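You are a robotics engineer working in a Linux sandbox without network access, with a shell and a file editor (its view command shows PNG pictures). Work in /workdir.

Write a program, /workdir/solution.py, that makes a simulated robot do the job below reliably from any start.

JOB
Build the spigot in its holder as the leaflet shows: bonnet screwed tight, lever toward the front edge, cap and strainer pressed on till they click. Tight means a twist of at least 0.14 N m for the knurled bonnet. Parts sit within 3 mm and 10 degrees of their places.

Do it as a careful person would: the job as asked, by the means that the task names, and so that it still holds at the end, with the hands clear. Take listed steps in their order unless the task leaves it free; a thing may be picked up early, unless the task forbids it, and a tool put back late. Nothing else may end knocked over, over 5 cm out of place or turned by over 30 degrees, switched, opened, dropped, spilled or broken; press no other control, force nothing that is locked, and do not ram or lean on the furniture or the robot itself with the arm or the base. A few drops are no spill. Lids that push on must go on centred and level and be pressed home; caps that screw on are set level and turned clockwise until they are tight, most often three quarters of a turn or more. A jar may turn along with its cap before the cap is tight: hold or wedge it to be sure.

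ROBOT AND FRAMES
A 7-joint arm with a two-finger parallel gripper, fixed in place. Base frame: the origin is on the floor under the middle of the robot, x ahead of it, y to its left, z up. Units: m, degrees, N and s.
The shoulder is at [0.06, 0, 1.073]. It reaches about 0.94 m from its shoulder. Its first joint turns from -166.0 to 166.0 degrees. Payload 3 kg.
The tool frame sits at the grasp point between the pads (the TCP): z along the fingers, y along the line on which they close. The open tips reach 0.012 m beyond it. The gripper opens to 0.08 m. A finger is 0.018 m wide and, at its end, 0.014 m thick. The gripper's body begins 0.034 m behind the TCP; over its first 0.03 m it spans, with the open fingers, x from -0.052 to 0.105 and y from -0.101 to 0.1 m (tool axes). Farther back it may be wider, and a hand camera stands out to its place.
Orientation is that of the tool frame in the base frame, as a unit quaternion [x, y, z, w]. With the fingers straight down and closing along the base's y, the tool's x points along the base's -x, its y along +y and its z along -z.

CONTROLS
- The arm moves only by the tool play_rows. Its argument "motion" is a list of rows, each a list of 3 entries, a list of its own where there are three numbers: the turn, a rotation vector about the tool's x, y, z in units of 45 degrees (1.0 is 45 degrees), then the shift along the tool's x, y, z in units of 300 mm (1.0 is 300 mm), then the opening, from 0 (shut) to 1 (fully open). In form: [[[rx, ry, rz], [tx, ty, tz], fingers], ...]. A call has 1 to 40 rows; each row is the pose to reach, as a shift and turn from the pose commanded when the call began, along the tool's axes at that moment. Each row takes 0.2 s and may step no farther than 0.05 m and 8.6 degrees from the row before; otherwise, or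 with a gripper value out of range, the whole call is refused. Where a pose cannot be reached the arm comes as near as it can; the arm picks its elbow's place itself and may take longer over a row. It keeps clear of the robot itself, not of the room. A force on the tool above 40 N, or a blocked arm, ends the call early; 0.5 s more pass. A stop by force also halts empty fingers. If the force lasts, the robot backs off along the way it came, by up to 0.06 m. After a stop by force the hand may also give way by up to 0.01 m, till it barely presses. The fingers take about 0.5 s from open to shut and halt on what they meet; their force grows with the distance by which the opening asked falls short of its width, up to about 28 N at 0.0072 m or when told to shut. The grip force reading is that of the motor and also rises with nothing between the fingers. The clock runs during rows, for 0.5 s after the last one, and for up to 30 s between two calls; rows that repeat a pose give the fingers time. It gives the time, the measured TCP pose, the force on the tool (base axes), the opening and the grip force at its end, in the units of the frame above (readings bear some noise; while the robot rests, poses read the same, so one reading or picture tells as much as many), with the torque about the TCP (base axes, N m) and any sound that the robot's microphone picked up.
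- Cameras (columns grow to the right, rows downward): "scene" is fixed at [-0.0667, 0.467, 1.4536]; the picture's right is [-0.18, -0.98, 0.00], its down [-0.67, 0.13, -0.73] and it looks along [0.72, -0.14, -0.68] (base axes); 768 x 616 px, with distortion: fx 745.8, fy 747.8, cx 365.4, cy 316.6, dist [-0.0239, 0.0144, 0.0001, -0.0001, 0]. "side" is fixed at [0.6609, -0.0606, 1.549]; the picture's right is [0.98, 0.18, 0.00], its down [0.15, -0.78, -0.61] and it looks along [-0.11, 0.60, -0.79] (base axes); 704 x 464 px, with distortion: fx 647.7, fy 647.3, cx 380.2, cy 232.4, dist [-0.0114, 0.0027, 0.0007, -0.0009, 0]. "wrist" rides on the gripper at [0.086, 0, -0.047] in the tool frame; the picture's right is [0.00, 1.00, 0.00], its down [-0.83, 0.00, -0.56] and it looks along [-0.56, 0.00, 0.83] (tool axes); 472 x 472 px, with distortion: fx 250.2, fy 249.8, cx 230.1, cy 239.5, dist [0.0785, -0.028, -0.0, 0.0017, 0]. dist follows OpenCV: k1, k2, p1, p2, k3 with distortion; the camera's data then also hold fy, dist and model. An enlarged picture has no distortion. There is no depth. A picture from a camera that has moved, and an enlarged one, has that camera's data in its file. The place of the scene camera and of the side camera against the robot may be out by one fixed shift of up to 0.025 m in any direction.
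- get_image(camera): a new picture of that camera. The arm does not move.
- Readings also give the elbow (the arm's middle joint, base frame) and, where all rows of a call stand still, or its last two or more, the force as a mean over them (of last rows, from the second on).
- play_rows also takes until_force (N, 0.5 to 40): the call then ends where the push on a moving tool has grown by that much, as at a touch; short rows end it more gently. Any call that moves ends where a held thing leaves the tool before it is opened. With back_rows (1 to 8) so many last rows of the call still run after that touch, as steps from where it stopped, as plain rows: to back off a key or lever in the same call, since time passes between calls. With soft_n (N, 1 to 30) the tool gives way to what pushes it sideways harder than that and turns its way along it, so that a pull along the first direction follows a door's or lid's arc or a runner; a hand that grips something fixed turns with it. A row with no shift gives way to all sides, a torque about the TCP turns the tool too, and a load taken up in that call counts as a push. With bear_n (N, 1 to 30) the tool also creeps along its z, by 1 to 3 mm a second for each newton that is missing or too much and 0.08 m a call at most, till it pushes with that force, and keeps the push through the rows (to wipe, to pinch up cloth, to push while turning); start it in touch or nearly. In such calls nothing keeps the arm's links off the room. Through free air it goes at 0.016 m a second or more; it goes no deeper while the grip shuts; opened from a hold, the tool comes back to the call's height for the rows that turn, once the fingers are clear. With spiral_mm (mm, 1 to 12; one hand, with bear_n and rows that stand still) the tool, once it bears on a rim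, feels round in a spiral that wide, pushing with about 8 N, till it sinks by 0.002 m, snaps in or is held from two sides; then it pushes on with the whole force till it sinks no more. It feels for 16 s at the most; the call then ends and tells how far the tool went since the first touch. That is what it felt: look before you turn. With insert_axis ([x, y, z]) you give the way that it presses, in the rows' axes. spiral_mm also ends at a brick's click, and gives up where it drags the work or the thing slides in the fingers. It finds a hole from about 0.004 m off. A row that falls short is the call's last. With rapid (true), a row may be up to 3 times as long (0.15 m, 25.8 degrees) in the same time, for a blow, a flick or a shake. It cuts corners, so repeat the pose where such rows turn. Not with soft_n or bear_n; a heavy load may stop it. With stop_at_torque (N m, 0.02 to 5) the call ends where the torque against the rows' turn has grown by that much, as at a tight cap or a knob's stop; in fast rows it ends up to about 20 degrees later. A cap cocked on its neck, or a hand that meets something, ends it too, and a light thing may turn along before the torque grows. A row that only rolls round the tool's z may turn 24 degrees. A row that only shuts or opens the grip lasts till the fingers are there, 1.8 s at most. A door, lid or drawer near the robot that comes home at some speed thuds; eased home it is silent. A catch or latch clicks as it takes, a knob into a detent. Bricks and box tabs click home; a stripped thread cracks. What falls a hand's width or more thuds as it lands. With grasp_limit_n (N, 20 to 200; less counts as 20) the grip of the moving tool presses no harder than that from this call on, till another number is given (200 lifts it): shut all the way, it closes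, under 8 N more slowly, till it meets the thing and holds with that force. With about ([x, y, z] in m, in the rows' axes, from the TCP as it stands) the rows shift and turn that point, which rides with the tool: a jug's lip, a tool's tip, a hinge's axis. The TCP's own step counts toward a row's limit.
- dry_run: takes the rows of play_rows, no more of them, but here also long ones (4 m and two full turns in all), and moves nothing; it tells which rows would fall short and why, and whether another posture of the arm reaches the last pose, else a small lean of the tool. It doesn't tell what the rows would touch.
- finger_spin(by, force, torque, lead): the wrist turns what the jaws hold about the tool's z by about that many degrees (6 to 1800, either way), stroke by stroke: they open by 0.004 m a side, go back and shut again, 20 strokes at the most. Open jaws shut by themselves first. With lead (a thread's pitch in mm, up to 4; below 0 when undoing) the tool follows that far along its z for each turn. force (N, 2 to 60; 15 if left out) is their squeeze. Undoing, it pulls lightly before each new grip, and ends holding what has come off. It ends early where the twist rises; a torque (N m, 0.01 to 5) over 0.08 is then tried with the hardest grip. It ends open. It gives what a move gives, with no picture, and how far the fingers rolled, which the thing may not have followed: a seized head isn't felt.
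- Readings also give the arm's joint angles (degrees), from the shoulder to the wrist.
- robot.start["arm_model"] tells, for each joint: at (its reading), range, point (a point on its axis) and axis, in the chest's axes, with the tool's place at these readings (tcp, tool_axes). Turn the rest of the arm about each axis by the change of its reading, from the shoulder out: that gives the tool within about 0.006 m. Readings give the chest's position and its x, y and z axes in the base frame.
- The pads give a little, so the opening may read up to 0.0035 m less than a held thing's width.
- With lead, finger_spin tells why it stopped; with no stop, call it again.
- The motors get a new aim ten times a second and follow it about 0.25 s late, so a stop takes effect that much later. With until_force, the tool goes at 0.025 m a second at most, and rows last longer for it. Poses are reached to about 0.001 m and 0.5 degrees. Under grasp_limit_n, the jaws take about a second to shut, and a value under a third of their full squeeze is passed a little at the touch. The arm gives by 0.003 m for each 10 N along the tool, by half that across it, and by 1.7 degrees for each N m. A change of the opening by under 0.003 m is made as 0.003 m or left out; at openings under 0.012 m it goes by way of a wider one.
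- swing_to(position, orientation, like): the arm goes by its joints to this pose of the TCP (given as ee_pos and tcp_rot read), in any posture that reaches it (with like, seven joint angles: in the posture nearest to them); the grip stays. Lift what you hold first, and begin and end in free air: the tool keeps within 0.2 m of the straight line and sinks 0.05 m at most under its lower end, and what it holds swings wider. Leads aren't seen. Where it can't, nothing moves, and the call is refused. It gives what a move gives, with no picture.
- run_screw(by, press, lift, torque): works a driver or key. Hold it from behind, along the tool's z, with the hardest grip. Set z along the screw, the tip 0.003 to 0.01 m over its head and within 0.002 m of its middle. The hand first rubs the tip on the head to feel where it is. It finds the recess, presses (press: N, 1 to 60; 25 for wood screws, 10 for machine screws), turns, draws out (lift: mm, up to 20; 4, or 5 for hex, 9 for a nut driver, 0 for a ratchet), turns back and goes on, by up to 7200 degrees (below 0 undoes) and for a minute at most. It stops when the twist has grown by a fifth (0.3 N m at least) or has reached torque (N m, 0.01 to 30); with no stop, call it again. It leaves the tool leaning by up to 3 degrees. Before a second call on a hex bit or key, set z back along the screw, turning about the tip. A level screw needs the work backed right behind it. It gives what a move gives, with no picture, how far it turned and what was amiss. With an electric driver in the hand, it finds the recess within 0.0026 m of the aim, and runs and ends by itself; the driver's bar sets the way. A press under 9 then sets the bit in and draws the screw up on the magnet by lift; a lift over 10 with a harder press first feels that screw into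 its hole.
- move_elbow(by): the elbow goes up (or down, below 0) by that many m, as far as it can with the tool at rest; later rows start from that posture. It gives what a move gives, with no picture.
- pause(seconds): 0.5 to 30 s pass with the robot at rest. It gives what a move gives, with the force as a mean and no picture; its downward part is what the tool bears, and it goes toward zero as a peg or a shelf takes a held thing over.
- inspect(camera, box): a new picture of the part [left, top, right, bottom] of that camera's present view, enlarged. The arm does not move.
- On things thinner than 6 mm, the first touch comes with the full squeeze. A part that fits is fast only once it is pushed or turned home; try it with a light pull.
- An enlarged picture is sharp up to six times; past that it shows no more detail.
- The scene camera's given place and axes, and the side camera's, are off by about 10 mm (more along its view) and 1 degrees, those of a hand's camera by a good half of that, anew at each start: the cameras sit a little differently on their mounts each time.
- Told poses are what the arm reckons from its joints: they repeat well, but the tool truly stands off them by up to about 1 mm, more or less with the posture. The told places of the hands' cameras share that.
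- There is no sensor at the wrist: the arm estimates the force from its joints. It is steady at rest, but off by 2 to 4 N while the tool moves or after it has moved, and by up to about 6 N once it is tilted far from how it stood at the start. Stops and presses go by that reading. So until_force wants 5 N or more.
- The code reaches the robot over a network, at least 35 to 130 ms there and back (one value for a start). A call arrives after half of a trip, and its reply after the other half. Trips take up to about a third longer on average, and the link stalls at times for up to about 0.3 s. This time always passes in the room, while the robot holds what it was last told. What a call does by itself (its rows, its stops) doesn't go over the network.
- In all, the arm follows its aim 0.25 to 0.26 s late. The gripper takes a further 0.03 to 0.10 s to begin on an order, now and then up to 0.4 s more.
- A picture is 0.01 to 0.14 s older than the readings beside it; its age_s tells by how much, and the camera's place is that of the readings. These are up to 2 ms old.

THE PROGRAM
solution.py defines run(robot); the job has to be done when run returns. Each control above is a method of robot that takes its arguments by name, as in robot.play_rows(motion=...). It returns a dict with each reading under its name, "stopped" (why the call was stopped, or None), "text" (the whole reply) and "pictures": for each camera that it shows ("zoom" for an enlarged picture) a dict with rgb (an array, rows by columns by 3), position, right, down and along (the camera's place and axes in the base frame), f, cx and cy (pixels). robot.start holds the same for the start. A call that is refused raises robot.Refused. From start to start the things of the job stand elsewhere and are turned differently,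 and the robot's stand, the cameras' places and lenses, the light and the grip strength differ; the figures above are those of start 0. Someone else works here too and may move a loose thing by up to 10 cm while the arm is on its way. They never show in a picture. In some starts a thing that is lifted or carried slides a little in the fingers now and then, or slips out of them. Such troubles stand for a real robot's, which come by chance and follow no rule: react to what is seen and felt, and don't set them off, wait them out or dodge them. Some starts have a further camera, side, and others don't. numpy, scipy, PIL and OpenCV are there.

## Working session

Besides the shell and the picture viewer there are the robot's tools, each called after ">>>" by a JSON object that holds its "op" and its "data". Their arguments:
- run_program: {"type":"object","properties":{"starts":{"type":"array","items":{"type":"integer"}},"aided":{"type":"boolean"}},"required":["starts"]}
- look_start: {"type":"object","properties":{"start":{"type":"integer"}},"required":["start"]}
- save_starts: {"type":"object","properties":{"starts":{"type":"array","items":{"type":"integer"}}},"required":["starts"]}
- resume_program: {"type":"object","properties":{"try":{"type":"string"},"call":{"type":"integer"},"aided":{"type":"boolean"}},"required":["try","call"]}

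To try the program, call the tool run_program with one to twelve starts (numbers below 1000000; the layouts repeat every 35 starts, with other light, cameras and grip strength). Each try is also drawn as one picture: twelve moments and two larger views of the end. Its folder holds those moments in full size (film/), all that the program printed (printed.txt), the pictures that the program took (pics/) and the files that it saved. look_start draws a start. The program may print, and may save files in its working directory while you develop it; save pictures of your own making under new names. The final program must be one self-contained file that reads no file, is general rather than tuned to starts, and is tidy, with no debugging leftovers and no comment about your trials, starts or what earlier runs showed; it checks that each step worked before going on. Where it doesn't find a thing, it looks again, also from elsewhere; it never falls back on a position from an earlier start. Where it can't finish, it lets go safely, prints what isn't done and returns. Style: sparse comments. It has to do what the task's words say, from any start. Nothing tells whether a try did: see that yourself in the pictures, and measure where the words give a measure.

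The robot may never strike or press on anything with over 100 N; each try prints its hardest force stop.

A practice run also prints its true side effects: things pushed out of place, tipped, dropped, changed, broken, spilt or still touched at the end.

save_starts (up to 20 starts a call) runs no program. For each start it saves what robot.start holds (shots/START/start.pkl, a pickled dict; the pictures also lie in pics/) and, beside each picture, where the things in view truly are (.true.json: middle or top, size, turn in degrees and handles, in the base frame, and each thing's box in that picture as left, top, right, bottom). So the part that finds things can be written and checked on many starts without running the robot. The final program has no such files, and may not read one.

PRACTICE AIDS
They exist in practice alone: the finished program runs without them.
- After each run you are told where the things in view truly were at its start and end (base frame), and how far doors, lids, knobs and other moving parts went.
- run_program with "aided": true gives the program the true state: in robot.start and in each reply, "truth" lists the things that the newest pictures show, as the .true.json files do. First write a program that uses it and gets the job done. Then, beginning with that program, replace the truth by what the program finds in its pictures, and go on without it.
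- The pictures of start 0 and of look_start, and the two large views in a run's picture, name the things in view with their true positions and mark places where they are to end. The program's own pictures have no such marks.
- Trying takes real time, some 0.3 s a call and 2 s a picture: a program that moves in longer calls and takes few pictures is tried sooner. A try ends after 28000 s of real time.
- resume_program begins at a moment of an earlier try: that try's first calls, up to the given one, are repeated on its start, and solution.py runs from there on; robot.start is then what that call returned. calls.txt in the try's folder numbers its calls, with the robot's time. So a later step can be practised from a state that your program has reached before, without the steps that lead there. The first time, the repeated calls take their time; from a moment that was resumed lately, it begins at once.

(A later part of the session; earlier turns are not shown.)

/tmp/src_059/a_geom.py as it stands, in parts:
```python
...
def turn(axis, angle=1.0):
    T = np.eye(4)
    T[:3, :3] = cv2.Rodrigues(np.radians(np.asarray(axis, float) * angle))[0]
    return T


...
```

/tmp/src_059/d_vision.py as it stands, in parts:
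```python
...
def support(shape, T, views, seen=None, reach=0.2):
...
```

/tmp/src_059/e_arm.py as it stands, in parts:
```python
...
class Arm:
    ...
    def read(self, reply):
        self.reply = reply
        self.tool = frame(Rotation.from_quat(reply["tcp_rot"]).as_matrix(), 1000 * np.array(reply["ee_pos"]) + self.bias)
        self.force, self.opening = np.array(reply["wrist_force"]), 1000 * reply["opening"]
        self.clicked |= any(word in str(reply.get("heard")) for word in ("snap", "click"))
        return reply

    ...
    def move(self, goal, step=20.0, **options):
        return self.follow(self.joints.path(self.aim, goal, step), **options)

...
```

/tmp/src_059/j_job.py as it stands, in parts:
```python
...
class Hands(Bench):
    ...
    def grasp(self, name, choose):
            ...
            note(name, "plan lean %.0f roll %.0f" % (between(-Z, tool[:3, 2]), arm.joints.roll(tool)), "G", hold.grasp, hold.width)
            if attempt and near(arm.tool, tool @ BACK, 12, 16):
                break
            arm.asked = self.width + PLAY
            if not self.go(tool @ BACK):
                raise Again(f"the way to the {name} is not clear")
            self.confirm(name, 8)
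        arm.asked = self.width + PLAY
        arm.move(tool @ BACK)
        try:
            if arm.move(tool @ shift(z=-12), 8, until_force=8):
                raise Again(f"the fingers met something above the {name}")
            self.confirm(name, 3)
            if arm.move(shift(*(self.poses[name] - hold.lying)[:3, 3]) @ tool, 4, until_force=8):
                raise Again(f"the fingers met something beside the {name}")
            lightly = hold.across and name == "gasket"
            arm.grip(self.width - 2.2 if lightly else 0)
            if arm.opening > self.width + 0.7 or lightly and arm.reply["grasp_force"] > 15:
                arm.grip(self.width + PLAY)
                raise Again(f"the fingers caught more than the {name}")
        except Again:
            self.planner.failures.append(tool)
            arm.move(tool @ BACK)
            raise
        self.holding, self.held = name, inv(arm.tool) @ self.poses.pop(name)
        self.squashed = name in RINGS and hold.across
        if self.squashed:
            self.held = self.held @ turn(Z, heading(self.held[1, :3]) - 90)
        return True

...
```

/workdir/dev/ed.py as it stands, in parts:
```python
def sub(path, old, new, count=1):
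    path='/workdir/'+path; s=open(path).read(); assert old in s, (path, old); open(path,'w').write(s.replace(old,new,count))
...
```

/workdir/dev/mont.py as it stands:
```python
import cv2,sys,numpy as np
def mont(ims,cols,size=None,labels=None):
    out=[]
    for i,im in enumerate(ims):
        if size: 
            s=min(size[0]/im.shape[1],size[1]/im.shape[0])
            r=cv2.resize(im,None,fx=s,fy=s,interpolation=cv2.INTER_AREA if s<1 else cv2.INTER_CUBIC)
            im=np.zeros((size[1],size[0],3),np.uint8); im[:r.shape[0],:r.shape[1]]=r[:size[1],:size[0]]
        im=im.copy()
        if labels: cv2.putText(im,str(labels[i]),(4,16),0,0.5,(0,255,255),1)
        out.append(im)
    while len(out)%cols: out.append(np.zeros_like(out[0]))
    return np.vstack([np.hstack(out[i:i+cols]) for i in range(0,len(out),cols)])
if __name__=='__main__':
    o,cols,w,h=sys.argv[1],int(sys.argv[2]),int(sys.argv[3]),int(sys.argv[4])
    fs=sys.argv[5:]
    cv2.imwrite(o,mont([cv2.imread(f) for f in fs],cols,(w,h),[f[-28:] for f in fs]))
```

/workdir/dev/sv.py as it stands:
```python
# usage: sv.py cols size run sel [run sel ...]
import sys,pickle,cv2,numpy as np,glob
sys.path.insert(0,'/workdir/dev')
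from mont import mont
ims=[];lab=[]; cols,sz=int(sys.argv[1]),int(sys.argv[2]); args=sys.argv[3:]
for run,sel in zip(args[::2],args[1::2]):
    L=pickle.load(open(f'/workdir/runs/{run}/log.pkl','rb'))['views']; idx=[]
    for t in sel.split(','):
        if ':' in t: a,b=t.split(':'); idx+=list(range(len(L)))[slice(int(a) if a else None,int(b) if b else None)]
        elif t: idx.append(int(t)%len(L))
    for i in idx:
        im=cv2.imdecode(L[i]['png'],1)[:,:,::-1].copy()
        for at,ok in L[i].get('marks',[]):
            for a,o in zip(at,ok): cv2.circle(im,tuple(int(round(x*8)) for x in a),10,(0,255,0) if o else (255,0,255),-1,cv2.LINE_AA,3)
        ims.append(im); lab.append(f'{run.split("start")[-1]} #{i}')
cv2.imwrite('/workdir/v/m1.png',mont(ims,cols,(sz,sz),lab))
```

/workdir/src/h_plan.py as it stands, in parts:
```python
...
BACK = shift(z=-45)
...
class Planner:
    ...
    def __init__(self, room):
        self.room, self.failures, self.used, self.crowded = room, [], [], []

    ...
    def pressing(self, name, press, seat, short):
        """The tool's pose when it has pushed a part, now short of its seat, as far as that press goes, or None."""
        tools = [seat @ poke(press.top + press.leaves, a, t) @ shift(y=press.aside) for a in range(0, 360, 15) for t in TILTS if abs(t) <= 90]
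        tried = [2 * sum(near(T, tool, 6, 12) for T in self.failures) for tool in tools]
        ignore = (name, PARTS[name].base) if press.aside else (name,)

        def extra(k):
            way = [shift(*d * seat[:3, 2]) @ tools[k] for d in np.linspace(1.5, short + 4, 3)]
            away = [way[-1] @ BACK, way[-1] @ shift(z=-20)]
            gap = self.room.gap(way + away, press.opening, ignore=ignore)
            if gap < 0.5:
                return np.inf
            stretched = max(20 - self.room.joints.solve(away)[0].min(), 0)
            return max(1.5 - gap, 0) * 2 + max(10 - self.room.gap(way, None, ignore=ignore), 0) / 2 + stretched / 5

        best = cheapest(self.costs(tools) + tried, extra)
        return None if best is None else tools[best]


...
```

View /workdir/runs/060_start55/film.png

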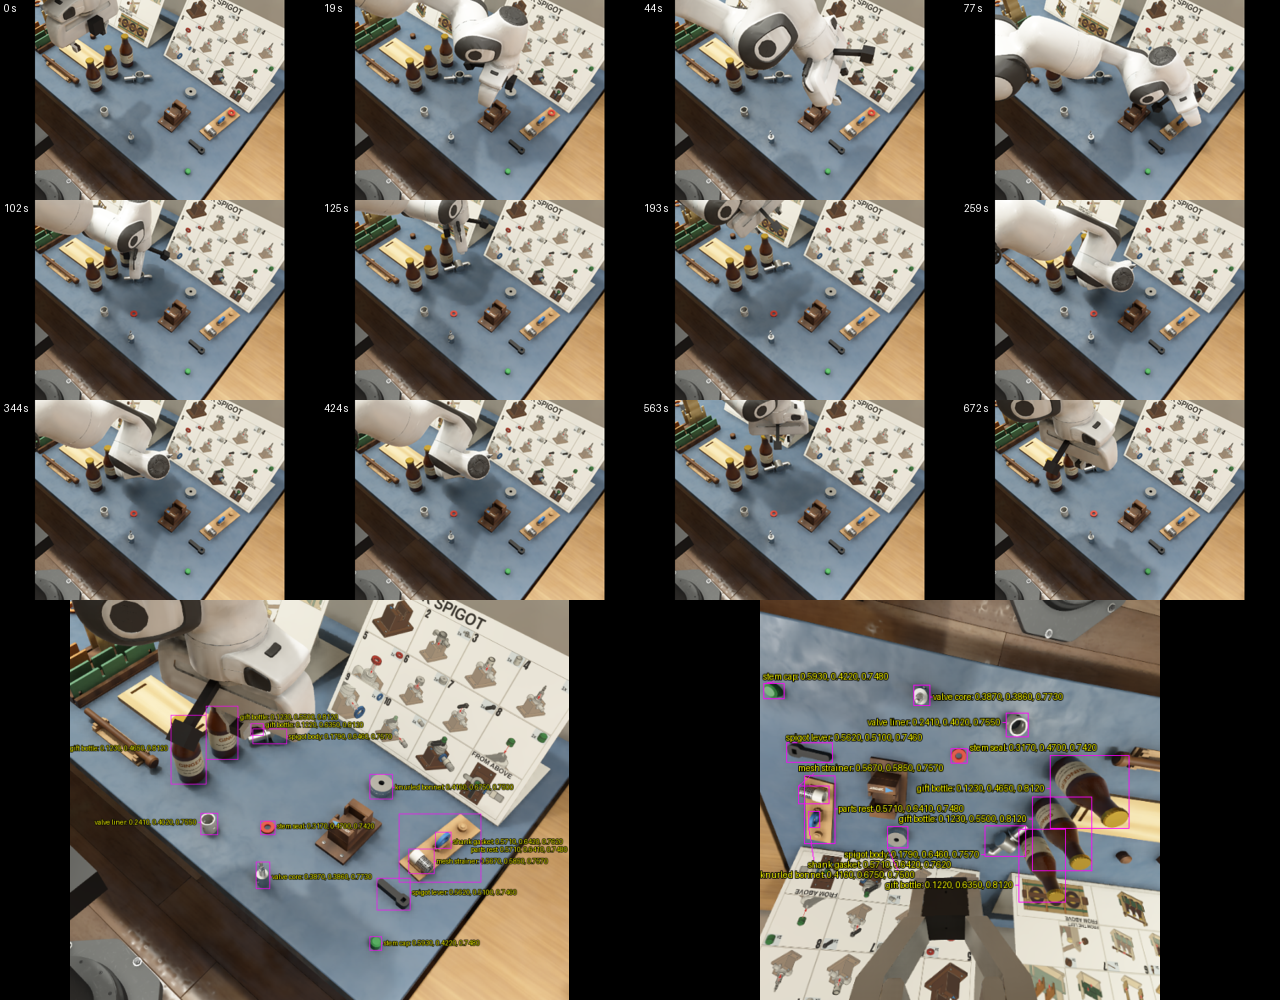

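```bash
cd /workdir; sed -n 78,90p runs/060_start55/calls.txt | cut -c1-260; cat src/e_arm.py; python3 dev/sv.py 3 450 060_start55 32,34,35,41,42,48
```

```text
78 175.1 s play_rows
79 177.2 s play_rows
80 177.2 s inspect
81 181.3 s play_rows
82 182.6 s play_rows
83 184.2 s play_rows
84 187.1 s play_rows
85 190.0 s play_rows
86 192.8 s play_rows
87 195.5 s play_rows
88 196.5 s play_rows
89 196.6 s inspect
90 197.1 s inspect


# ---------------------------------------------------------------- the arm

DOWN = turn(Y, 180)
MOUNT = frame(np.transpose([Y, (-0.8267, 0, -0.5627), (-0.5627, 0, 0.8267)]), (85.7, 0, -46.6))


def lean_of(T):
    """The turn about a level axis that takes a tool from upright to T."""
    return unit(np.cross(-Z, T[:3, 2])) * between(-Z, T[:3, 2])


class Joints:
    """The arm's geometry: which posture reaches a pose, and where its links are then."""

    def __init__(self, start):
        model = start["arm_model"]
        chest = frame(np.transpose(start["chest axes"]), 1000 * np.array(start["chest position"]))
        self.zero, self.range = np.array(model["at"]), np.array(model["range"])
        self.points = apply(chest, 1000 * np.array(model["point"]))
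        self.axes = unit(np.array(model["axis"]) @ chest[:3, :3].T)
        self.tool = chest @ frame(np.transpose(model["tool_axes"]), 1000 * np.array(model["tcp"]))
        self.shoulder = self.points[0]

    def bearing(self, T):
        return heading(T[:3, 3] - 200 * T[:3, 2] - self.shoulder)

    def roll(self, T):
        """About what the last joint reads at a pose."""
        yaw = heading(-(turn(-lean_of(T)) @ T)[:3, 0])
        middle = self.range[6].mean()
        return wrap(self.bearing(T) - yaw - middle) + middle

    def forward(self, angles):
        R, t = np.tile(np.eye(3), (len(angles), 1, 1)), np.zeros((len(angles), 3))
        points, axes = [], []
        for k in range(7):
            points.append(R @ self.points[k] + t)
            axes.append(R @ self.axes[k])
            step = Rotation.from_rotvec(axes[k] * (angles[:, [k]] - self.zero[k]), degrees=True).as_matrix()
            R, t = step @ R, np.einsum("nij,nj->ni", step, t - points[k]) + points[k]
        return R @ self.tool[:3, :3], R @ self.tool[:3, 3] + t, np.stack(points, 1), np.stack(axes, 1)

    def solve(self, poses):
        """For each pose: the room (degrees) left to the joints' limits, below 0 if out of reach, their places and their angles."""
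        poses = np.array(poses)
        angles = np.array([(self.bearing(T), 45, 0, 85, 0, 55, self.roll(T)) for T in poses])
        limits = self.range.copy()
        limits[3, 0] = 32  # the elbow is straight here
        mobility = np.array([1, 1, 0.15, 1, 0.6, 1, 1])
        for k in range(24):
            R, p, points, axes = self.forward(angles)
            twist = Rotation.from_matrix(poses[:, :3, :3] @ R.transpose(0, 2, 1)).as_rotvec()
            error = np.c_[(poses[:, :3, 3] - p) / 300, twist]
            J = np.concatenate([np.cross(axes, p[:, None] - points) / 300, axes], 2) * mobility[:, None]
            damped = J.transpose(0, 2, 1) @ J + (0.02 if k < 6 else 0.001) * np.eye(6)
            step = np.degrees(J @ np.linalg.solve(damped, error[..., None]))[..., 0] * mobility
            step /= np.maximum(1, abs(step).max(1, keepdims=True) / 20)
            angles = np.clip(angles + step, *limits.T)
        room = np.minimum(angles - limits[:, 0], limits[:, 1] - angles).min(1)
        # A wrist that passes through its straight pose may come out turned over.
        bend = np.degrees(np.arcsin(np.sin(np.radians(angles[:, 5])) * np.cos(np.radians(angles[:, 4]))))
        return np.where(abs(error).max(1) < 0.002, np.minimum(room, np.maximum(bend + 5, 0)), -1), points, angles

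    def path(self, A, B, step=20.0):
        """Poses from A to B: straight, and rolling the way that the last joint can go."""
        yaw = wrap(self.bearing(B) - self.bearing(A)) - self.roll(B) + self.roll(A)
        first, last = lean_of(A), lean_of(B)
        way = B[:3, 3] - A[:3, 3]
        n = int(max(norm(way) / step, (abs(yaw) + norm(last - first)) / 8)) + 1
        upright = turn(-first) @ A
        return [frame((turn(first + k * (last - first)) @ turn(Z, k * yaw) @ upright)[:3, :3], A[:3, 3] + k * way)
                for k in np.arange(1, n + 1) / n]


class Arm:
    """Moves the tool and takes pictures. Poses are in the frame that the wrist camera's told place gives."""

    def __init__(self, robot):
        self.robot, self.joints = robot, Joints(robot.start)
        self.bias, self.eye_error, self.clicked = np.zeros(3), np.eye(4), False
        self.read(robot.start)
        self.aim, self.asked = self.tool, 80.0

    def read(self, reply):
        self.reply = reply
        self.tool = frame(Rotation.from_quat(reply["tcp_rot"]).as_matrix(), 1000 * np.array(reply["ee_pos"]) + self.bias)
        self.force, self.opening = np.array(reply["wrist_force"]), 1000 * reply["opening"]
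        self.clicked |= any(word in str(reply.get("heard")) for word in ("snap", "click"))
        return reply

    def rows(self, poses):
        steps = [inv(self.aim) @ T for T in poses]
        return [[(rotvec(D) / 45).tolist(), (D[:3, 3] / 300).tolist(), float(self.asked / 80)] for D in steps]

    def play(self, poses, loaded=False, **options):
        """One call. Returns why it stopped, or None. loaded: something may keep the tool from its aim."""
        try:
            reply = self.read(self.robot.play_rows(motion=self.rows(poses), **options))
        except self.robot.Refused as refusal:
            note("   refused", refusal, self.reply["joint angles"])
            return str(refusal)
        off = np.r_[poses[-1][:3, 3] - self.tool[:3, 3], rotvec(poses[-1] @ inv(self.tool))]
        slack = np.repeat([40, 10] if loaded else [0.6, 0.3], 3) * (not reply["stopped"])
        self.aim = nudge(self.tool, np.clip(off, -slack, slack), self.tool[:3, 3])
        if reply["stopped"]: note("   stopped:", reply["stopped"], self.force)
        return reply["stopped"]

    def follow(self, poses, **options):
        for k in range(0, len(poses), 20):
            stopped = self.play(poses[k:k + 20] + poses[-1:] * (k + 20 >= len(poses)), **options)
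            if stopped:
                return stopped

    def move(self, goal, step=20.0, **options):
        return self.follow(self.joints.path(self.aim, goal, step), **options)

    def travel(self, poses):
        """Follows a long way in stages. The arm picks its own posture, which lets the elbow sink unless it is raised again."""
        for k in range(0, len(poses), 10):
            sag = self.joints.solve([self.tool])[1][0, 3, 2] - 1000 * self.reply["elbow"][2]
            if sag > 50:
                self.read(self.robot.move_elbow(by=sag / 1000))
                note("   elbow raised", sag, self.reply["joint angles"])
            if stopped := self.follow(poses[k:k + 10]):
                return stopped

    def assume(self, angles):
        """Goes by the joints to a posture. False if the arm finds no way there."""
        R, p = self.joints.forward(np.array([angles]))[:2]
        try:
            self.read(self.robot.swing_to(position=(p[0] / 1000).tolist(), orientation=Rotation.from_matrix(R[0]).as_quat().tolist(),
                                          like=list(map(float, angles))))
        except self.robot.Refused:
            note("   swing refused", np.array(angles), self.reply["joint angles"])
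            return False
        note("   swung", np.array(angles), self.reply["joint angles"])
        self.aim = self.tool
        return True

    def swing(self, goal):
        """Goes to a pose high up, in the arm's usual posture.

        If need be it turns round stretched upright, and first backs away from the mast on its stand."""
        wanted = self.joints.solve([goal])[2][0]
        for back in () if self.assume(wanted) else (0, 50):
            arc = np.linspace(0, back * np.sign(self.joints.bearing(self.tool)), 1 + back // 4)
            self.follow([nudge(self.aim, np.r_[0, 0, 0, a * Z], self.joints.shoulder) for a in arc])
            now = self.reply["joint angles"]
            upright = [(angles[0], -25, angles[2], 45, angles[4], 20, angles[6]) for angles in (now, wanted)]
            if all(self.assume(angles) for a, b in pairwise([now, *upright, wanted]) for angles in np.linspace(a, b, 4)[1:]):
                break
        self.travel(self.joints.path(self.aim, goal, 40))

    def settle(self, goal):
        """Goes to a pose close by as exactly as the arm can."""
        for _ in range(3):
            stopped = self.move(goal, 8)
            if stopped or abs(self.aim - goal)[:3, 3].max() < 0.1 and abs(rotvec(goal @ inv(self.aim))).max() < 0.1:
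                return stopped

    def ease(self):
        """Takes back the push that the tool exerts."""
        if norm(self.aim[:3, 3] - self.tool[:3, 3]) > 0.8:
            self.move(self.tool)

    def push(self, end, way, force, beyond, until_click, off):
        """Pushes along way in small steps, till the force is reached or the tool is so far beyond the pose end.

        It begins off its line by the vector off, and takes what it bears on back to that line."""
        # The arm yields less along the line from its shoulder, so a straight push is aimed a little aside.
        line = unit(self.tool[:3, 3] - self.joints.shoulder)
        give = way - 0.7 * line * (line @ way)
        aside, idle, lag = give / (give @ way) - way, self.force, 0.0
        for _ in range(40):
            gone = (self.tool - end)[:3, 3] @ way
            if gone > beyond or lag > 30 or (idle - self.force) @ way > force or until_click and self.clicked:
                break
            if self.play([shift(*(gone + lag + 2.5) * way + lag * aside + np.clip(1.5 - lag / 3, -0.3, 1) * off) @ end] * 2, loaded=True):
                break
            lag = (self.aim - self.tool)[:3, 3] @ way
            note("   push %.1f lag %.1f" % (gone, lag), self.force - idle, (self.tool - end)[:3, 3], self.clicked)

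    def grip(self, opening):
        self.asked = np.clip(opening, 0, 80)
        for _ in range(3):
            if not self.play([self.aim] * 2) or abs(self.opening - self.asked) < 3:
                break

    def spin(self, angle, torque, pitch):
        """Turns what stands between the fingers. True if the torque was reached."""
        reply = self.read(self.robot.finger_spin(by=angle, force=20, torque=torque, lead=pitch))
        self.aim, self.asked = self.tool, min(self.opening, 80)
        note("   spin", reply["stopped"], reply.get("fingers rolled"), reply.get("strokes"), self.tool, reply["text"][-160:].replace("\n", "; "))
        return "torque" in reply["text"]

    def camera(self, tool):
        return tool @ MOUNT @ self.eye_error

    def picture(self, camera, box):
        picture = self.robot.inspect(camera=camera, box=[int(round(v)) for v in box])["pictures"]["zoom"]
        if camera != "wrist":
            return View(picture, told_pose(picture))
        tool = told_pose(picture) @ inv(MOUNT)
        change = tool[:3, 3] - self.tool[:3, 3]
        self.bias, self.tool, self.aim = self.bias + change, tool, shift(*change) @ self.aim
        view = View(picture, self.camera(tool))
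        view.tool = tool
        return view

    def look(self, point, size, camera="wrist"):
        """An enlarged picture of about size mm round a point."""
        lens = self.robot.start["pictures"][camera]
        p = apply(inv(self.camera(self.tool) if camera == "wrist" else told_pose(lens)), point)
        ray, depth = p[:2] / max(p[2], 1), max(p[2], 1)
        square = min(ray @ ray, 1.5)
        at = (lens["cx"], lens["cy"]) + lens["f"] * ray * (1 + lens["dist"][0] * square + lens["dist"][1] * square ** 2)
        limit = np.array(lens["rgb"].shape[1::-1]) - 1
        half = limit / 2 * np.clip(lens["f"] * size / depth / limit.min(), 0.17, 1)
        at = np.clip(at, half, limit - half)
        return self.picture(camera, np.r_[at - half, at + half])
```

View /workdir/v/m1.png

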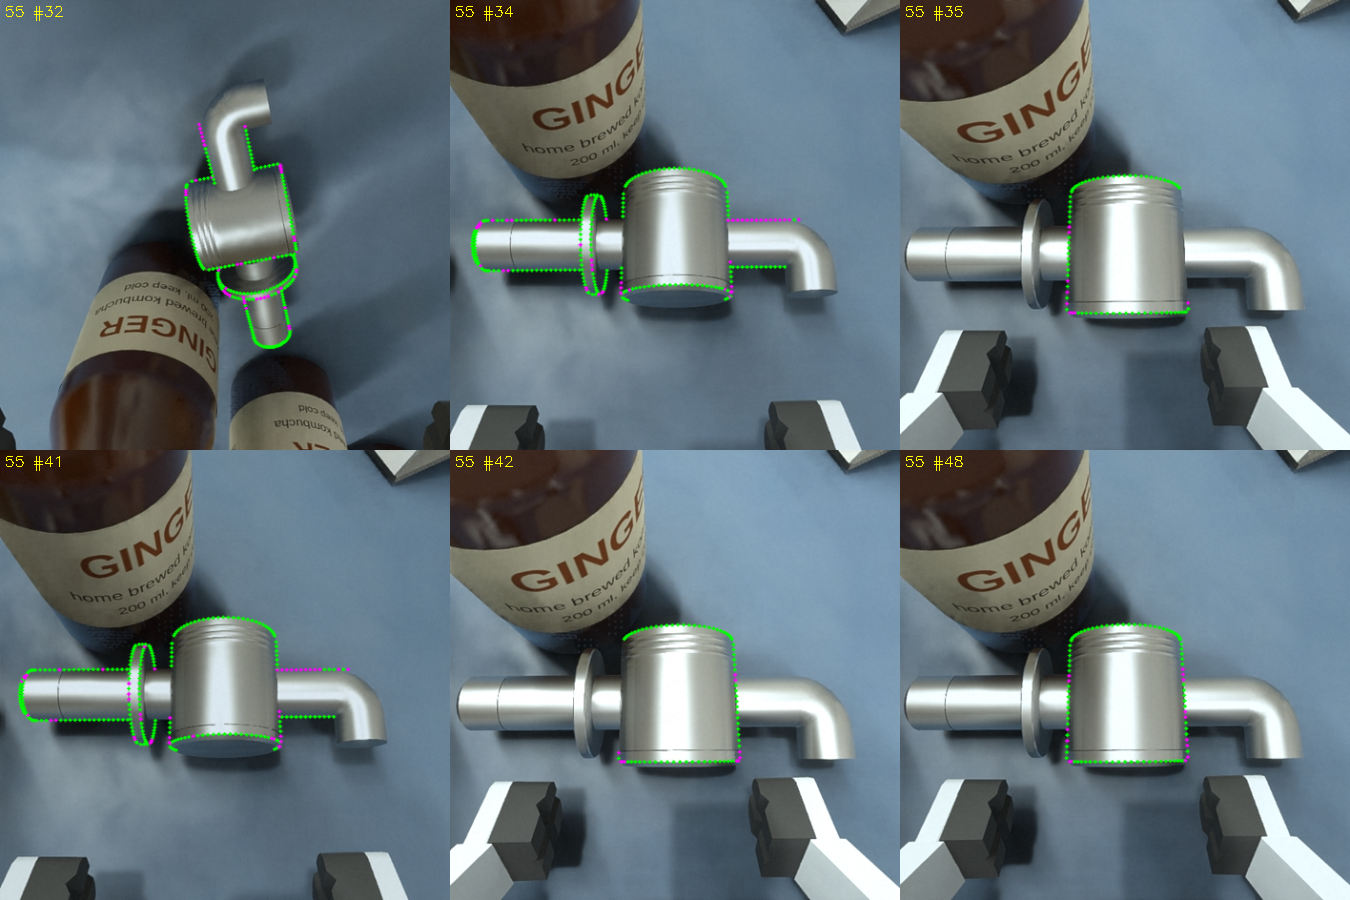

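```bash
cd /workdir; grep -n "def swivel" -A22 src/d_vision.py; cat > solution.py <<'EOF'
import cv2, numpy as np
def run(robot):
    def shot(n):
        p = robot.inspect(camera='wrist', box=[110, 110, 370, 370])['pictures']['zoom']; cv2.imwrite(f'g{n}.png', p['rgb'][:, :, ::-1])
    def say(t, r): print(t, r['opening'], r['grasp_force'], r['ee_pos'], r['wrist_force'], r['stopped'], [(t['centre'], t['yaw'], t['tilt']) for t in r.get('truth') or [] if 'body' in t['name']])
    say('start', robot.start); shot(0)
    r = robot.play_rows(motion=[[[0, 0, 0], [0, 0, 0], 0.0]] * 2); say('shut', r); shot(1)
    r = robot.pause(seconds=1); say('wait', r)
EOF
sed -n 58,64p runs/060_start55/calls.txt
```

```text
158:def swivel(shape, T, views, period):
159-    """The best fit among the turns of T about its own z: (pose, support)."""
160-    reach = 1.3 if period == 360 else 0.4
161-    turns = sorted((T @ turn(Z, a) for a in range(0, period or 1, 3)), key=lambda P: -support(shape, P, views, reach=reach))
162-    fits = [refine(shape, P, views, (0.5, 0.5, 0.2, 0.3, 0.3, 3), (reach, 0.5, 0.25), axes=T[:3, :3]) for P in [T] + turns[:4]]
163-    return max(fits, key=lambda fit: fit[1])
164-
165-
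166-def sweep(shape, T, views, offsets, blur):
167-    """Coarse scores of the pose T shifted by each of offsets; blur is the gap (mm) that still counts."""
168-    score, count = np.zeros(len(offsets)), np.full(len(offsets), 6.0)
169-    for view in views:
170-        points, tangents = visible(shape, T, view)
171-        stride = max(1, len(points) // 90)
172-        placed = apply(T, points[::stride])
173-        normal = view.normals(placed, tangents[::stride] @ T[:3, :3].T)[1]
174-        at = view.project(placed + offsets[:, None])
175-        inside = view.inside(at)
176-        pixels = max(blur * view.scale(apply(T, shape.middle)), 1.5)
177-        score += (np.clip(1 - view.edge_distance(at, normal) / pixels, 0, 1) * inside).sum(1)
178-        count += len(placed)
179-    return score / count
180-
58 107.5 s play_rows
59 107.6 s inspect
60 110.8 s play_rows
61 112.0 s play_rows
62 113.5 s play_rows
63 113.6 s inspect
64 115.3 s play_rows
```

>>> {"op": "resume_program", "data": {"try": "060_start55", "call": 81, "aided": true}}

```text
start 55: the program ran to its end; ended at 184 s after 4 calls; force stops 0; side effects: none; picture: runs/061_start55/film.png
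truly, at the start (base frame, m): spigot body middle [0.224, 0.603, 0.758], turned -131.0 degrees; valve liner middle [0.241, 0.402, 0.755], turned 94.0 degrees; valve core middle [0.387, 0.386, 0.773], turned 166.0 degrees; stem seal middle [0.58, 0.696, 0.755], turned -9.0 degrees; spigot lever middle [0.562, 0.51, 0.746], turned -94.0 degrees; shank gasket middle [0.571, 0.642, 0.762], turned -99.0 degrees; knurled bonnet middle [0.416, 0.675, 0.75], turned -31.0 degrees; stem cap middle [0.593, 0.422, 0.748], turned -11.0 degrees; mesh strainer middle [0.567, 0.585, 0.757], turned 157.0 degrees; gift bottle middle [0.123, 0.465, 0.812], turned -25.0 degrees; gift bottle middle [0.123, 0.55, 0.812], turned 0.0 degrees; gift bottle middle [0.123, 0.635, 0.812], turned 25.0 degrees; carrying handle middle [-0.045, 0.426, 0.761], turned 90.0 degrees; handle rest middle [-0.045, 0.425, 0.749], turned 0.0 degrees; carrier base middle [-0.045, 0.545, 0.746], turned 0.0 degrees
truly, at the end (base frame, m): spigot body middle [0.179, 0.646, 0.757], turned -118.0 degrees; valve liner middle [0.241, 0.402, 0.755], turned 94.0 degrees; valve core middle [0.387, 0.386, 0.773], turned 166.0 degrees; stem seal middle [0.317, 0.47, 0.742], turned 100.0 degrees; spigot lever middle [0.562, 0.51, 0.746], turned -94.0 degrees; shank gasket middle [0.571, 0.642, 0.762], turned -100.0 degrees; knurled bonnet middle [0.416, 0.675, 0.75], turned -31.0 degrees; stem cap middle [0.593, 0.422, 0.748], turned -11.0 degrees; mesh strainer middle [0.567, 0.585, 0.757], turned 157.0 degrees; gift bottle middle [0.122, 0.635, 0.812], turned 25.0 degrees; gift bottle middle [0.123, 0.55, 0.812], turned 0.0 degrees; gift bottle middle [0.123, 0.465, 0.812], turned -25.0 degrees; carrier base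 middle [-0.045, 0.545, 0.746], turned 0.0 degrees; handle knob middle [-0.105, 0.65, 0.75], turned 0.0 degrees; spigot leaflet middle [0.422, 0.853, 0.873], turned -3.0 degrees; carrying handle middle [-0.045, 0.426, 0.761], turned 90.0 degrees
start 0.0522 0.0 [0.1982, 0.6291, 0.8055] [-2.1, -1.3, -1.6] None [([0.179, 0.646, 0.757], -118.0, 90)]
shut 0.0 17.9 [0.1983, 0.6291, 0.8056] [-0.4, -1.0, -1.1] None [([0.179, 0.646, 0.757], -118.0, 90)]
wait 0.0 17.7 [0.1983, 0.6291, 0.8055] [-0.3, -1.0, -1.1] None [([0.179, 0.646, 0.757], -118.0, 90)]
```

```bash
cd /workdir; cat > /tmp/e2.py <<'EOF'
exec(open('dev/ed.py').read())
sub('src/d_vision.py','''    """The best fit among the turns of T about its own z: (pose, support)."""
    reach = 1.3 if period == 360 else 0.4
    turns = sorted((T @ turn(Z, a) for a in range(0, period or 1, 3)), key=lambda P: -support(shape, P, views, reach=reach))
''','''    """The best fit among those turns of T about its own z that leave it as level as it is: (pose, support)."""
    reach = 1.3 if period == 360 else 0.4
    turns = [T @ turn(Z, a) for a in range(0, period or 1, 3)]
    turns = [P for P in turns if period < 360 or max(abs(P - T)[2, :2]) < 0.15]
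    turns.sort(key=lambda P: -support(shape, P, views, reach=reach))
''')
sub('src/j_job.py','''        arm.move(tool @ BACK)
        try:
''','''        arm.move(tool @ BACK)
        self.planner.tried.append(tool)
        try:
''')
sub('src/j_job.py','''            self.planner.failures.append(tool)
            arm.move(tool @ BACK)
''','''            arm.move(tool @ BACK)
''')
EOF
python3 /tmp/e2.py; sed -i 's/self\.failures/self.tried/g; s/planner\.failures/planner.tried/g' src/*.py; sed -i 's/        tried = \[2 \* sum(near(T, tool, 6, 12)/        repeats = [2 * sum(near(T, tool, 6, 12)/; s/cheapest(self.costs(tools) + tried, extra)/cheapest(self.costs(tools) + repeats, extra)/' src/h_plan.py; grep -n "tried\|repeats" src/h_plan.py src/j_job.py; W=230 dev/n.sh 060_start39 "DONE core" "DONE seal" | head -24;  W=230 dev/n.sh 060_start39 "DONE survey" "DONE prepare"; W=200 dev/n.sh 060_start34 "DONE cap" "DONE gasket" | grep -v -E "again|stayed|push"
```

```text
src/h_plan.py:177:        self.room, self.tried, self.used, self.crowded = room, [], [], []
src/h_plan.py:199:        return np.inf if shut < 0.7 else tight + 3 * sum(near(T, tool, 2, 12) for T in self.tried)
src/h_plan.py:320:        repeats = [2 * sum(near(T, tool, 6, 12) for T in self.tried) for tool in tools]
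src/h_plan.py:332:        best = cheapest(self.costs(tools) + repeats, extra)
src/j_job.py:93:        self.planner.tried.append(tool)
src/j_job.py:284:        self.planner.tried.append(end)
c178 DONE core
c178 seal plan lean 0 roll -41 G [0.0 -0.0 9.9 | z -0.000 0.000 -1.000 yaw -60.0] 25.70
c180    stayed 0.78 [-0.4, 0.2, -0.3] moved 0.78 [-0.4, 0.2, -0.3]
c180 seal lies [653.7 -3.9 741.6 | z 0.001 0.002 1.000 yaw -79.8] 0.77 change [-0.40 0.23 -0.35 | -0.1 -0.1 0.0] #72
c180 seal plan lean 0 roll -41 G [0.0 -0.0 9.9 | z -0.000 0.000 -1.000 yaw -60.0] 25.70
c183    stayed 0.78 [0.1, 0.0, 0.0] moved 0.78 [0.1, 0.0, 0.0]
c183 seal lies [653.8 -4.0 741.9 | z 0.001 0.001 1.000 yaw -79.8] 0.77 change [0.06 0.03 0.01 | -0.1 -0.0 -0.0] #73
c184    stopped: stopped in row 4: the force on the tool passed its limit at 40 N (the readings are from after the stop); the commanded pose is now the measured one [0.4, -2.0, 0.2]
c185 AGAIN the fingers met something beside the seal
c185 seal plan lean 0 roll -26 G [0.0 -0.0 9.9 | z -0.000 0.000 -1.000 yaw -75.0] 25.70
c187    stayed 0.83 [0.1, 0.1, -0.3] moved 0.83 [0.1, 0.1, -0.3]
c187 seal lies [653.9 -4.1 741.7 | z 0.002 0.001 1.000 yaw -79.8] 0.82 change [0.11 0.09 -0.29 | -0.1 -0.0 -0.0] #74
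c187 seal plan lean 0 roll -26 G [0.0 -0.0 9.9 | z -0.000 0.000 -1.000 yaw -75.0] 25.70
c190    stayed 0.78 [-0.2, -0.0, -0.0] moved 0.78 [-0.2, -0.0, -0.0]
c190 seal lies [653.8 -3.9 741.9 | z 0.002 0.002 1.000 yaw -79.8] 0.77 change [-0.16 -0.03 -0.00 | -0.1 -0.1 -0.0] #75
c194 in hand [0.2 -0.1 9.8 | z -0.022 -0.000 -1.000 yaw -180.0] 0.68 change [-0.0, -0.1, -0.2] [-0.0, 1.3, 0.0] open 20.00 24.90 #76
c194 seal deliver lean 2 roll -38 drop 22.0
c196 in hand [0.2 -0.1 9.8 | z -0.029 0.002 -1.000 yaw -179.9] 0.71 change [0.0, -0.0, -0.0] [0.2, 0.4, 0.1] open 20.00 25.00 #77
c198    again body [0.02 -0.01 0.00 | 0.0 0.0 0.0] 0.66 #79
c199    again core [0.02 0.07 -0.00 | 0.0 -0.1 0.2] 0.71 #80
c201 in hand [0.2 -0.1 9.8 | z -0.027 0.001 -1.000 yaw -179.9] 0.71 change [0.0, 0.0, -0.0] [-0.1, -0.1, -0.0] open 20.00 25.00 #81
c204 in hand [0.2 -0.0 9.8 | z -0.006 0.002 -1.000 yaw -179.9] 0.65 change [0.0, 0.0, 0.1] [0.0, -1.2, -0.0] open 24.40 25.40 #82
c204 seal inserted [0.19 0.14 21.76 | -0.1 -1.5 0.1] [-1.1, -1.3, -0.4] False
c208    again body [-0.04 -0.14 -0.00 | -0.0 -0.0 0.0] 0.65 #84
c38 DONE survey
c38 hemmed in seal
c38 seal plan lean 39 roll -184 G [-1.1 -1.8 10.0 | z 0.321 0.557 -0.766 yaw 60.0] 25.70
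c41    stayed 0.84 [-0.1, -0.9, 0.1] moved 0.84 [-0.1, -0.9, 0.1]
c41 seal lies [939.1 45.1 754.3 | z 0.014 0.015 1.000 yaw -53.5] 0.84 change [-0.14 -0.89 0.16 | 0.0 -0.0 0.0] #25
c41 seal plan lean 34 roll -184 G [-0.9 -1.6 10.0 | z 0.280 0.484 -0.829 yaw 60.0] 25.70
c44    stayed 0.88 [-0.1, -0.1, 0.3] moved 0.88 [-0.1, -0.1, 0.3]
c44 seal lies [938.9 45.2 754.6 | z -0.000 -0.000 1.000 yaw -53.5] 0.88 change [-0.14 -0.10 0.33 | 0.0 0.0 -0.0] #26
c48 in hand [-4.0 -0.1 9.0 | z 0.564 0.008 -0.825 yaw -179.6] 0.85 change [0.0, -0.6, -0.2] [0.4, -0.2, 0.7] open 24.60 25.20 #27
c48 seal set down at [-20.0 -145.0 5.5 | z 0.040 -0.151 0.988 yaw 104.6] settles [-20.0 -145.0 2.5 | z 0.002 0.001 1.000 yaw 104.7]
c52 in hand [-3.6 -0.1 11.6 | z 0.546 0.003 -0.838 yaw 179.8] 0.69 change [0.4, -0.0, 2.6] [0.1, 1.3, -0.6] open 23.80 25.20 #28
c52 seal set down at [-20.0 -145.0 3.8 | z 0.002 0.001 1.000 yaw -34.8] settles [-20.0 -145.0 2.5 | z 0.002 0.001 1.000 yaw -34.8]
c56 in hand [-3.6 -0.0 11.6 | z 0.547 0.008 -0.837 yaw 180.0] 0.76 change [-0.0, 0.1, 0.0] [0.2, -0.1, 0.3] open 23.80 25.10 #29
c59 DONE prepare
c350 DONE cap
c350 gasket plan lean 30 roll -79 G [-18.8 11.6 0.0 | z 0.866 0.500 -0.000 yaw -60.0] 6.10
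c352 gasket lies [694.1 500.9 761.4 | z 0.929 0.370 0.001 yaw 25.1] 0.84 change [0.42 0.91 -0.03 | -0.4 0.2 0.0] #150
c352 gasket plan lean 30 roll -80 G [-18.8 11.6 0.0 | z 0.866 0.500 -0.000 yaw -60.0] 6.10
c355 gasket lies [695.1 498.6 761.7 | z 0.926 0.377 0.000 yaw 42.2] 0.88 change [-0.39 -2.51 0.05 | -0.5 0.0 0.0] #151
c359 in hand [18.8 -0.2 11.2 | z -0.003 -1.000 0.003 yaw 0.1] 0.82 change [-1.0, 0.0, 0.5] [0.3, -0.0, 0.0] open 5.60 37.70 #152
c359 gasket deliver lean 15 roll -43 drop 20.0
c362 in hand [18.6 -0.2 11.5 | z -0.004 -1.000 0.000 yaw -0.2] 0.89 change [-0.2, -0.1, 0.3] [0.2, -0.0, -0.1] open 5.60 37.60 #153
c366 in hand [16.0 -0.2 12.8 | z -0.003 -1.000 0.000 yaw -0.1] 0.88 change [-2.6, 0.0, 1.3] [-0.0, 0.0, 0.1] open 5.60 37.80 #156
c367    shank [-0.0, -0.2, 0.4] 0.83 #157
c369    STOP row 6 [-1.5, 2.8, -0.5]
c370 in hand [18.3 -0.3 12.0 | z -0.007 -1.000 -0.007 yaw -1.1] 0.88 change [2.3, -0.1, -0.8] [0.4, -0.0, -0.3] open 5.60 37.70 #158
c370 gasket inserted [1.05 -1.91 30.13 | 0.1 -0.7 0.2] [-1.5, 2.8, -0.5] False
c372 in hand [18.3 -0.3 12.0 | z -0.007 -1.000 -0.007 yaw -1.0] 0.86 change [-0.0, 0.0, 0.0] [-0.0, 0.0, 0.0] open 5.60 38.00 #159
c372 gasket deliver lean 15 roll -42 drop 20.0
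c374 in hand [18.4 -0.3 11.9 | z -0.007 -1.000 -0.006 yaw -1.0] 0.88 change [0.0, 0.0, -0.1] [-0.0, 0.0, -0.0] open 5.60 37.80 #160
c378 in hand [18.3 -0.3 11.9 | z -0.007 -1.000 -0.006 yaw -1.0] 0.84 change [-0.0, -0.0, 0.0] [0.0, 0.0, -0.0] open 5.60 38.30 #163
c379    shank [-0.1, -0.3, 0.3] 0.84 #164
c382    STOP row 5 [0.8, 2.5, 0.0]
c383 in hand [16.2 -0.3 12.7 | z -0.007 -1.000 -0.005 yaw -0.9] 0.87 change [-2.1, 0.0, 0.8] [-0.1, 0.0, -0.0] open 5.60 37.80 #165
c383 gasket inserted [-0.04 1.72 32.88 | -0.1 -0.2 -0.2] [0.8, 2.5, 0.0] False
c385 in hand [18.1 -0.3 12.2 | z -0.006 -1.000 -0.004 yaw -0.8] 0.86 change [1.9, 0.0, -0.5] [-0.0, 0.0, 0.1] open 5.60 38.10 #166
c385 gasket set down at [-160.0 -145.0 15.7 | z 0.986 -0.169 -0.001 yaw -99.9] settles [-160.0 -145.0 15.7 | z 0.986 -0.169 -0.001 yaw -99.9]
c388 in hand [17.7 -0.2 11.9 | z -0.006 -1.000 -0.002 yaw -0.6] 0.90 change [-0.4, 0.1, -0.4] [-0.1, 0.0, -0.0] open 5.60 37.80 #167
c392 AGAIN the gasket would not go in
c392 gasket plan lean 0 roll -30 G [-18.8 11.6 0.0 | z 0.866 0.500 -0.000 yaw -60.0] 6.10
c394 gasket lies [372.9 359.5 756.2 | z 0.986 -0.165 -0.010 yaw -100.5] 0.81 change [-0.29 -0.29 -1.53 | -0.4 0.4 -0.0] #168
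c394 gasket plan lean 1 roll -31 G [-18.8 11.6 0.0 | z 0.866 0.500 -0.000 yaw -60.0] 6.10
c397 gasket lies [372.9 359.8 756.1 | z 0.986 -0.165 -0.008 yaw -100.3] 0.85 change [-0.11 0.26 -0.04 | 0.1 -0.1 0.0] #169
c401 in hand [20.3 -0.3 10.8 | z -0.005 -1.000 -0.002 yaw -0.5] 0.86 change [0.4, 0.1, -0.1] [-0.3, 0.0, -0.1] open 5.40 37.50 #170
c401 gasket deliver lean 15 roll -41 drop 20.0
c404 in hand [20.5 -0.3 10.6 | z -0.002 -1.000 -0.002 yaw -0.3] 0.79 change [0.2, -0.0, -0.2] [-0.0, -0.0, 0.2] open 5.40 37.90 #171
c408 in hand [20.4 -0.3 10.6 | z -0.002 -1.000 -0.004 yaw -0.5] 0.77 change [-0.0, -0.0, 0.0] [0.1, -0.0, -0.0] open 5.40 38.30 #174
c409    shank [0.0, -0.1, 0.3] 0.84 #175
c412 in hand [17.7 -0.1 12.3 | z 0.000 -1.000 -0.004 yaw -0.4] 0.82 change [-2.7, 0.2, 1.7] [0.0, -0.0, 0.1] open 5.40 38.00 #176
c412 gasket inserted [0.33 3.23 19.17 | 0.2 0.4 0.2] [1.0, 3.1, 0.1] False
c417 gasket on base [-0.5 -0.2 19.3 | z 0.003 -0.003 1.000 yaw -44.9] 0.74 #179
c417 gasket press lean 25 roll 35
c421    dragging [0.0, -1.1, 3.9]
c439 gasket on base [-0.7 -0.2 0.0 | z -0.006 0.008 1.000 yaw -44.9] 0.76 #184
c439 gasket felt -0.70 seen 0.03
c439    truth [('body', [0.533, 0.504, 0.792], 0.0, 0), ('gasket', [0.563, 0.505, 0.792], -90.0, 90)]
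c439 DONE gasket
```

```bash
cd /workdir; python3 dev/sv.py 3 460 060_start34 153,156,158,165,171,176; cat src/d_vision.py | sed -n 60,165p
```

```text
    def on_level(self, at, z):
        ray = np.concatenate([(at - self.centre) / self.f, np.ones(at.shape[:-1] + (1,))], -1) @ self.pose[:3, :3].T
        return self.eye + ray * (z - self.eye[2]) / np.minimum(ray[..., 2:], -1e-3)

    def edge_distance(self, at, normal):
        """Pixels to the nearest edge of like direction, to the nearest pixel."""
        if self.maps is None:
            angle = np.degrees(np.arctan2(self.edge_normal[:, 1], self.edge_normal[:, 0]))
            u, v = np.rint(self.edge_at).astype(int).T
            self.maps = np.zeros((12, *self.rgb.shape[:2]), np.float32)
            for k in range(12):
                mask, like = np.ones(self.rgb.shape[:2], np.uint8), abs(wrap(angle - 15 * k, 180)) < 16
                mask[v[like], u[like]] = 0
                self.maps[k] = cv2.distanceTransform(mask, cv2.DIST_L2, 3)
        k = np.rint(np.degrees(np.arctan2(normal[..., 1], normal[..., 0])) / 15).astype(int) % 12
        p = np.clip(np.rint(at).astype(int), 0, self.size - 1)
        return self.maps[k, p[..., 1], p[..., 0]]

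    def nearest(self, at, normal, reach):
        """For each model point the signed pixel gap to the nearest like edge, nan where there is none."""
        gap = np.full(len(at), np.nan)
        if len(self.edge_at) and len(at):
            d, i = self.tree.query(at, k=int(np.clip(5 * reach, 8, 40)), distance_upper_bound=reach + 0.7)
            i = np.minimum(i, len(self.edge_at) - 1)
            n = self.edge_normal[i]
            like = np.einsum("ijk,ik->ij", n, normal)
            d = np.where(abs(like) > 0.94, d, np.inf)
            best, rows = d.argmin(1), np.arange(len(at))
            found = np.isfinite(d[rows, best])
            across = np.sum((self.edge_at[i[rows, best]] - at) * n[rows, best], 1)
            gap[found] = across[found] / like[rows, best][found]
        return gap


def sample(image, at):
    u, v = np.clip(at, 0, np.array(image.shape[1::-1]) - 1.001).T
    i, j = v.astype(int), u.astype(int)
    a, b = v - i, u - j
    return (image[i, j] * (1 - b) + image[i, j + 1] * b) * (1 - a) + (image[i + 1, j] * (1 - b) + image[i + 1, j + 1] * b) * a


def visible(shape, T, view):
    """The edge points and tangents of a shape, in its own frame, that a view would show."""
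    points, tangents = shape.edges(apply(inv(T), view.eye))
    placed = apply(T, points)
    keep = view.inside(view.project(placed))
    keep &= abs(np.sum(unit(placed - view.eye) * (tangents @ T[:3, :3].T), 1)) < 0.97
    keep[keep] = ~hidden(placed[keep], view.eye, [(shape, T, -0.08)] + view.screens)
    return points[keep], tangents[keep]


def gaps(view, T, points, tangents, reach):
    at, normal = view.normals(apply(T, points), tangents @ T[:3, :3].T)
    return normal, view.nearest(at, normal, reach)


def pull(view, T, points, tangents, about, reach):
    """The normal equations by which a view's edges shift a pose and turn it about a point."""
    pixels = max(reach * view.scale(about), 1.2)
    normal, gap = gaps(view, T, points, tangents, pixels)
    ok = np.isfinite(gap)
    placed, n = apply(T, points[ok]), normal[ok]
    p = (placed - view.eye) @ view.pose[:3, :3]
    g = np.c_[n, -np.sum(n * p[:, :2], 1) / p[:, 2]] * (view.f / p[:, 2:]) @ view.pose[:3, :3].T
    J = np.c_[g, np.radians(np.cross(placed - about, g))]
    w = 0.5 / (1 + (2.5 * gap[ok] / pixels) ** 2) ** 2 / max(1, pixels / 2) ** 2
    return (J.T * w) @ J, (J.T * w) @ gap[ok]


def refine(shape, T, views, slack, reaches=(1.5, 0.8, 0.4, 0.25), prior=None, axes=np.eye(3)):
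    """Fits a pose to the edges. slack: how far it may be from prior along axes (mm) and about them (degrees).

    Returns the pose and the share of its edges that the views show."""
    prior = T if prior is None else prior
    free = np.kron(np.eye(2), axes) * np.array(slack, float)
    scaled = np.linalg.pinv(free)
    for reach in reaches:
        seen = [(view, *visible(shape, T, view)) for view in views]
        for _ in range(3):
            about = apply(T, shape.middle)
            A, b = np.eye(6), -scaled @ np.r_[about - apply(prior, shape.middle), rotvec(T @ inv(prior))]
            for view, points, tangents in seen:
                stiffness, force = pull(view, T, points, tangents, about, reach)
                A, b = A + free.T @ stiffness @ free, b + free.T @ force
            T = nudge(T, free @ np.linalg.solve(A, b), about)
    return T, support(shape, T, views, seen)


def support(shape, T, views, seen=None, reach=0.2):
    hits, count = 0.0, 8
    for view, points, tangents in seen or [(view, *visible(shape, T, view)) for view in views]:
        pixels = max(reach * view.scale(apply(T, shape.middle)), 1.2)
        gap = gaps(view, T, points, tangents, pixels)[1]
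        hits += np.nansum(np.clip(1.3 - abs(gap) / pixels, 0, 1))
        count += len(points)
    return hits / count


def swivel(shape, T, views, period):
    """The best fit among those turns of T about its own z that leave it as level as it is: (pose, support)."""
    reach = 1.3 if period == 360 else 0.4
    turns = [T @ turn(Z, a) for a in range(0, period or 1, 3)]
    turns = [P for P in turns if period < 360 or max(abs(P - T)[2, :2]) < 0.15]
    turns.sort(key=lambda P: -support(shape, P, views, reach=reach))
    fits = [refine(shape, P, views, (0.5, 0.5, 0.2, 0.3, 0.3, 3), (reach, 0.5, 0.25), axes=T[:3, :3]) for P in [T] + turns[:4]]
    return max(fits, key=lambda fit: fit[1])
```

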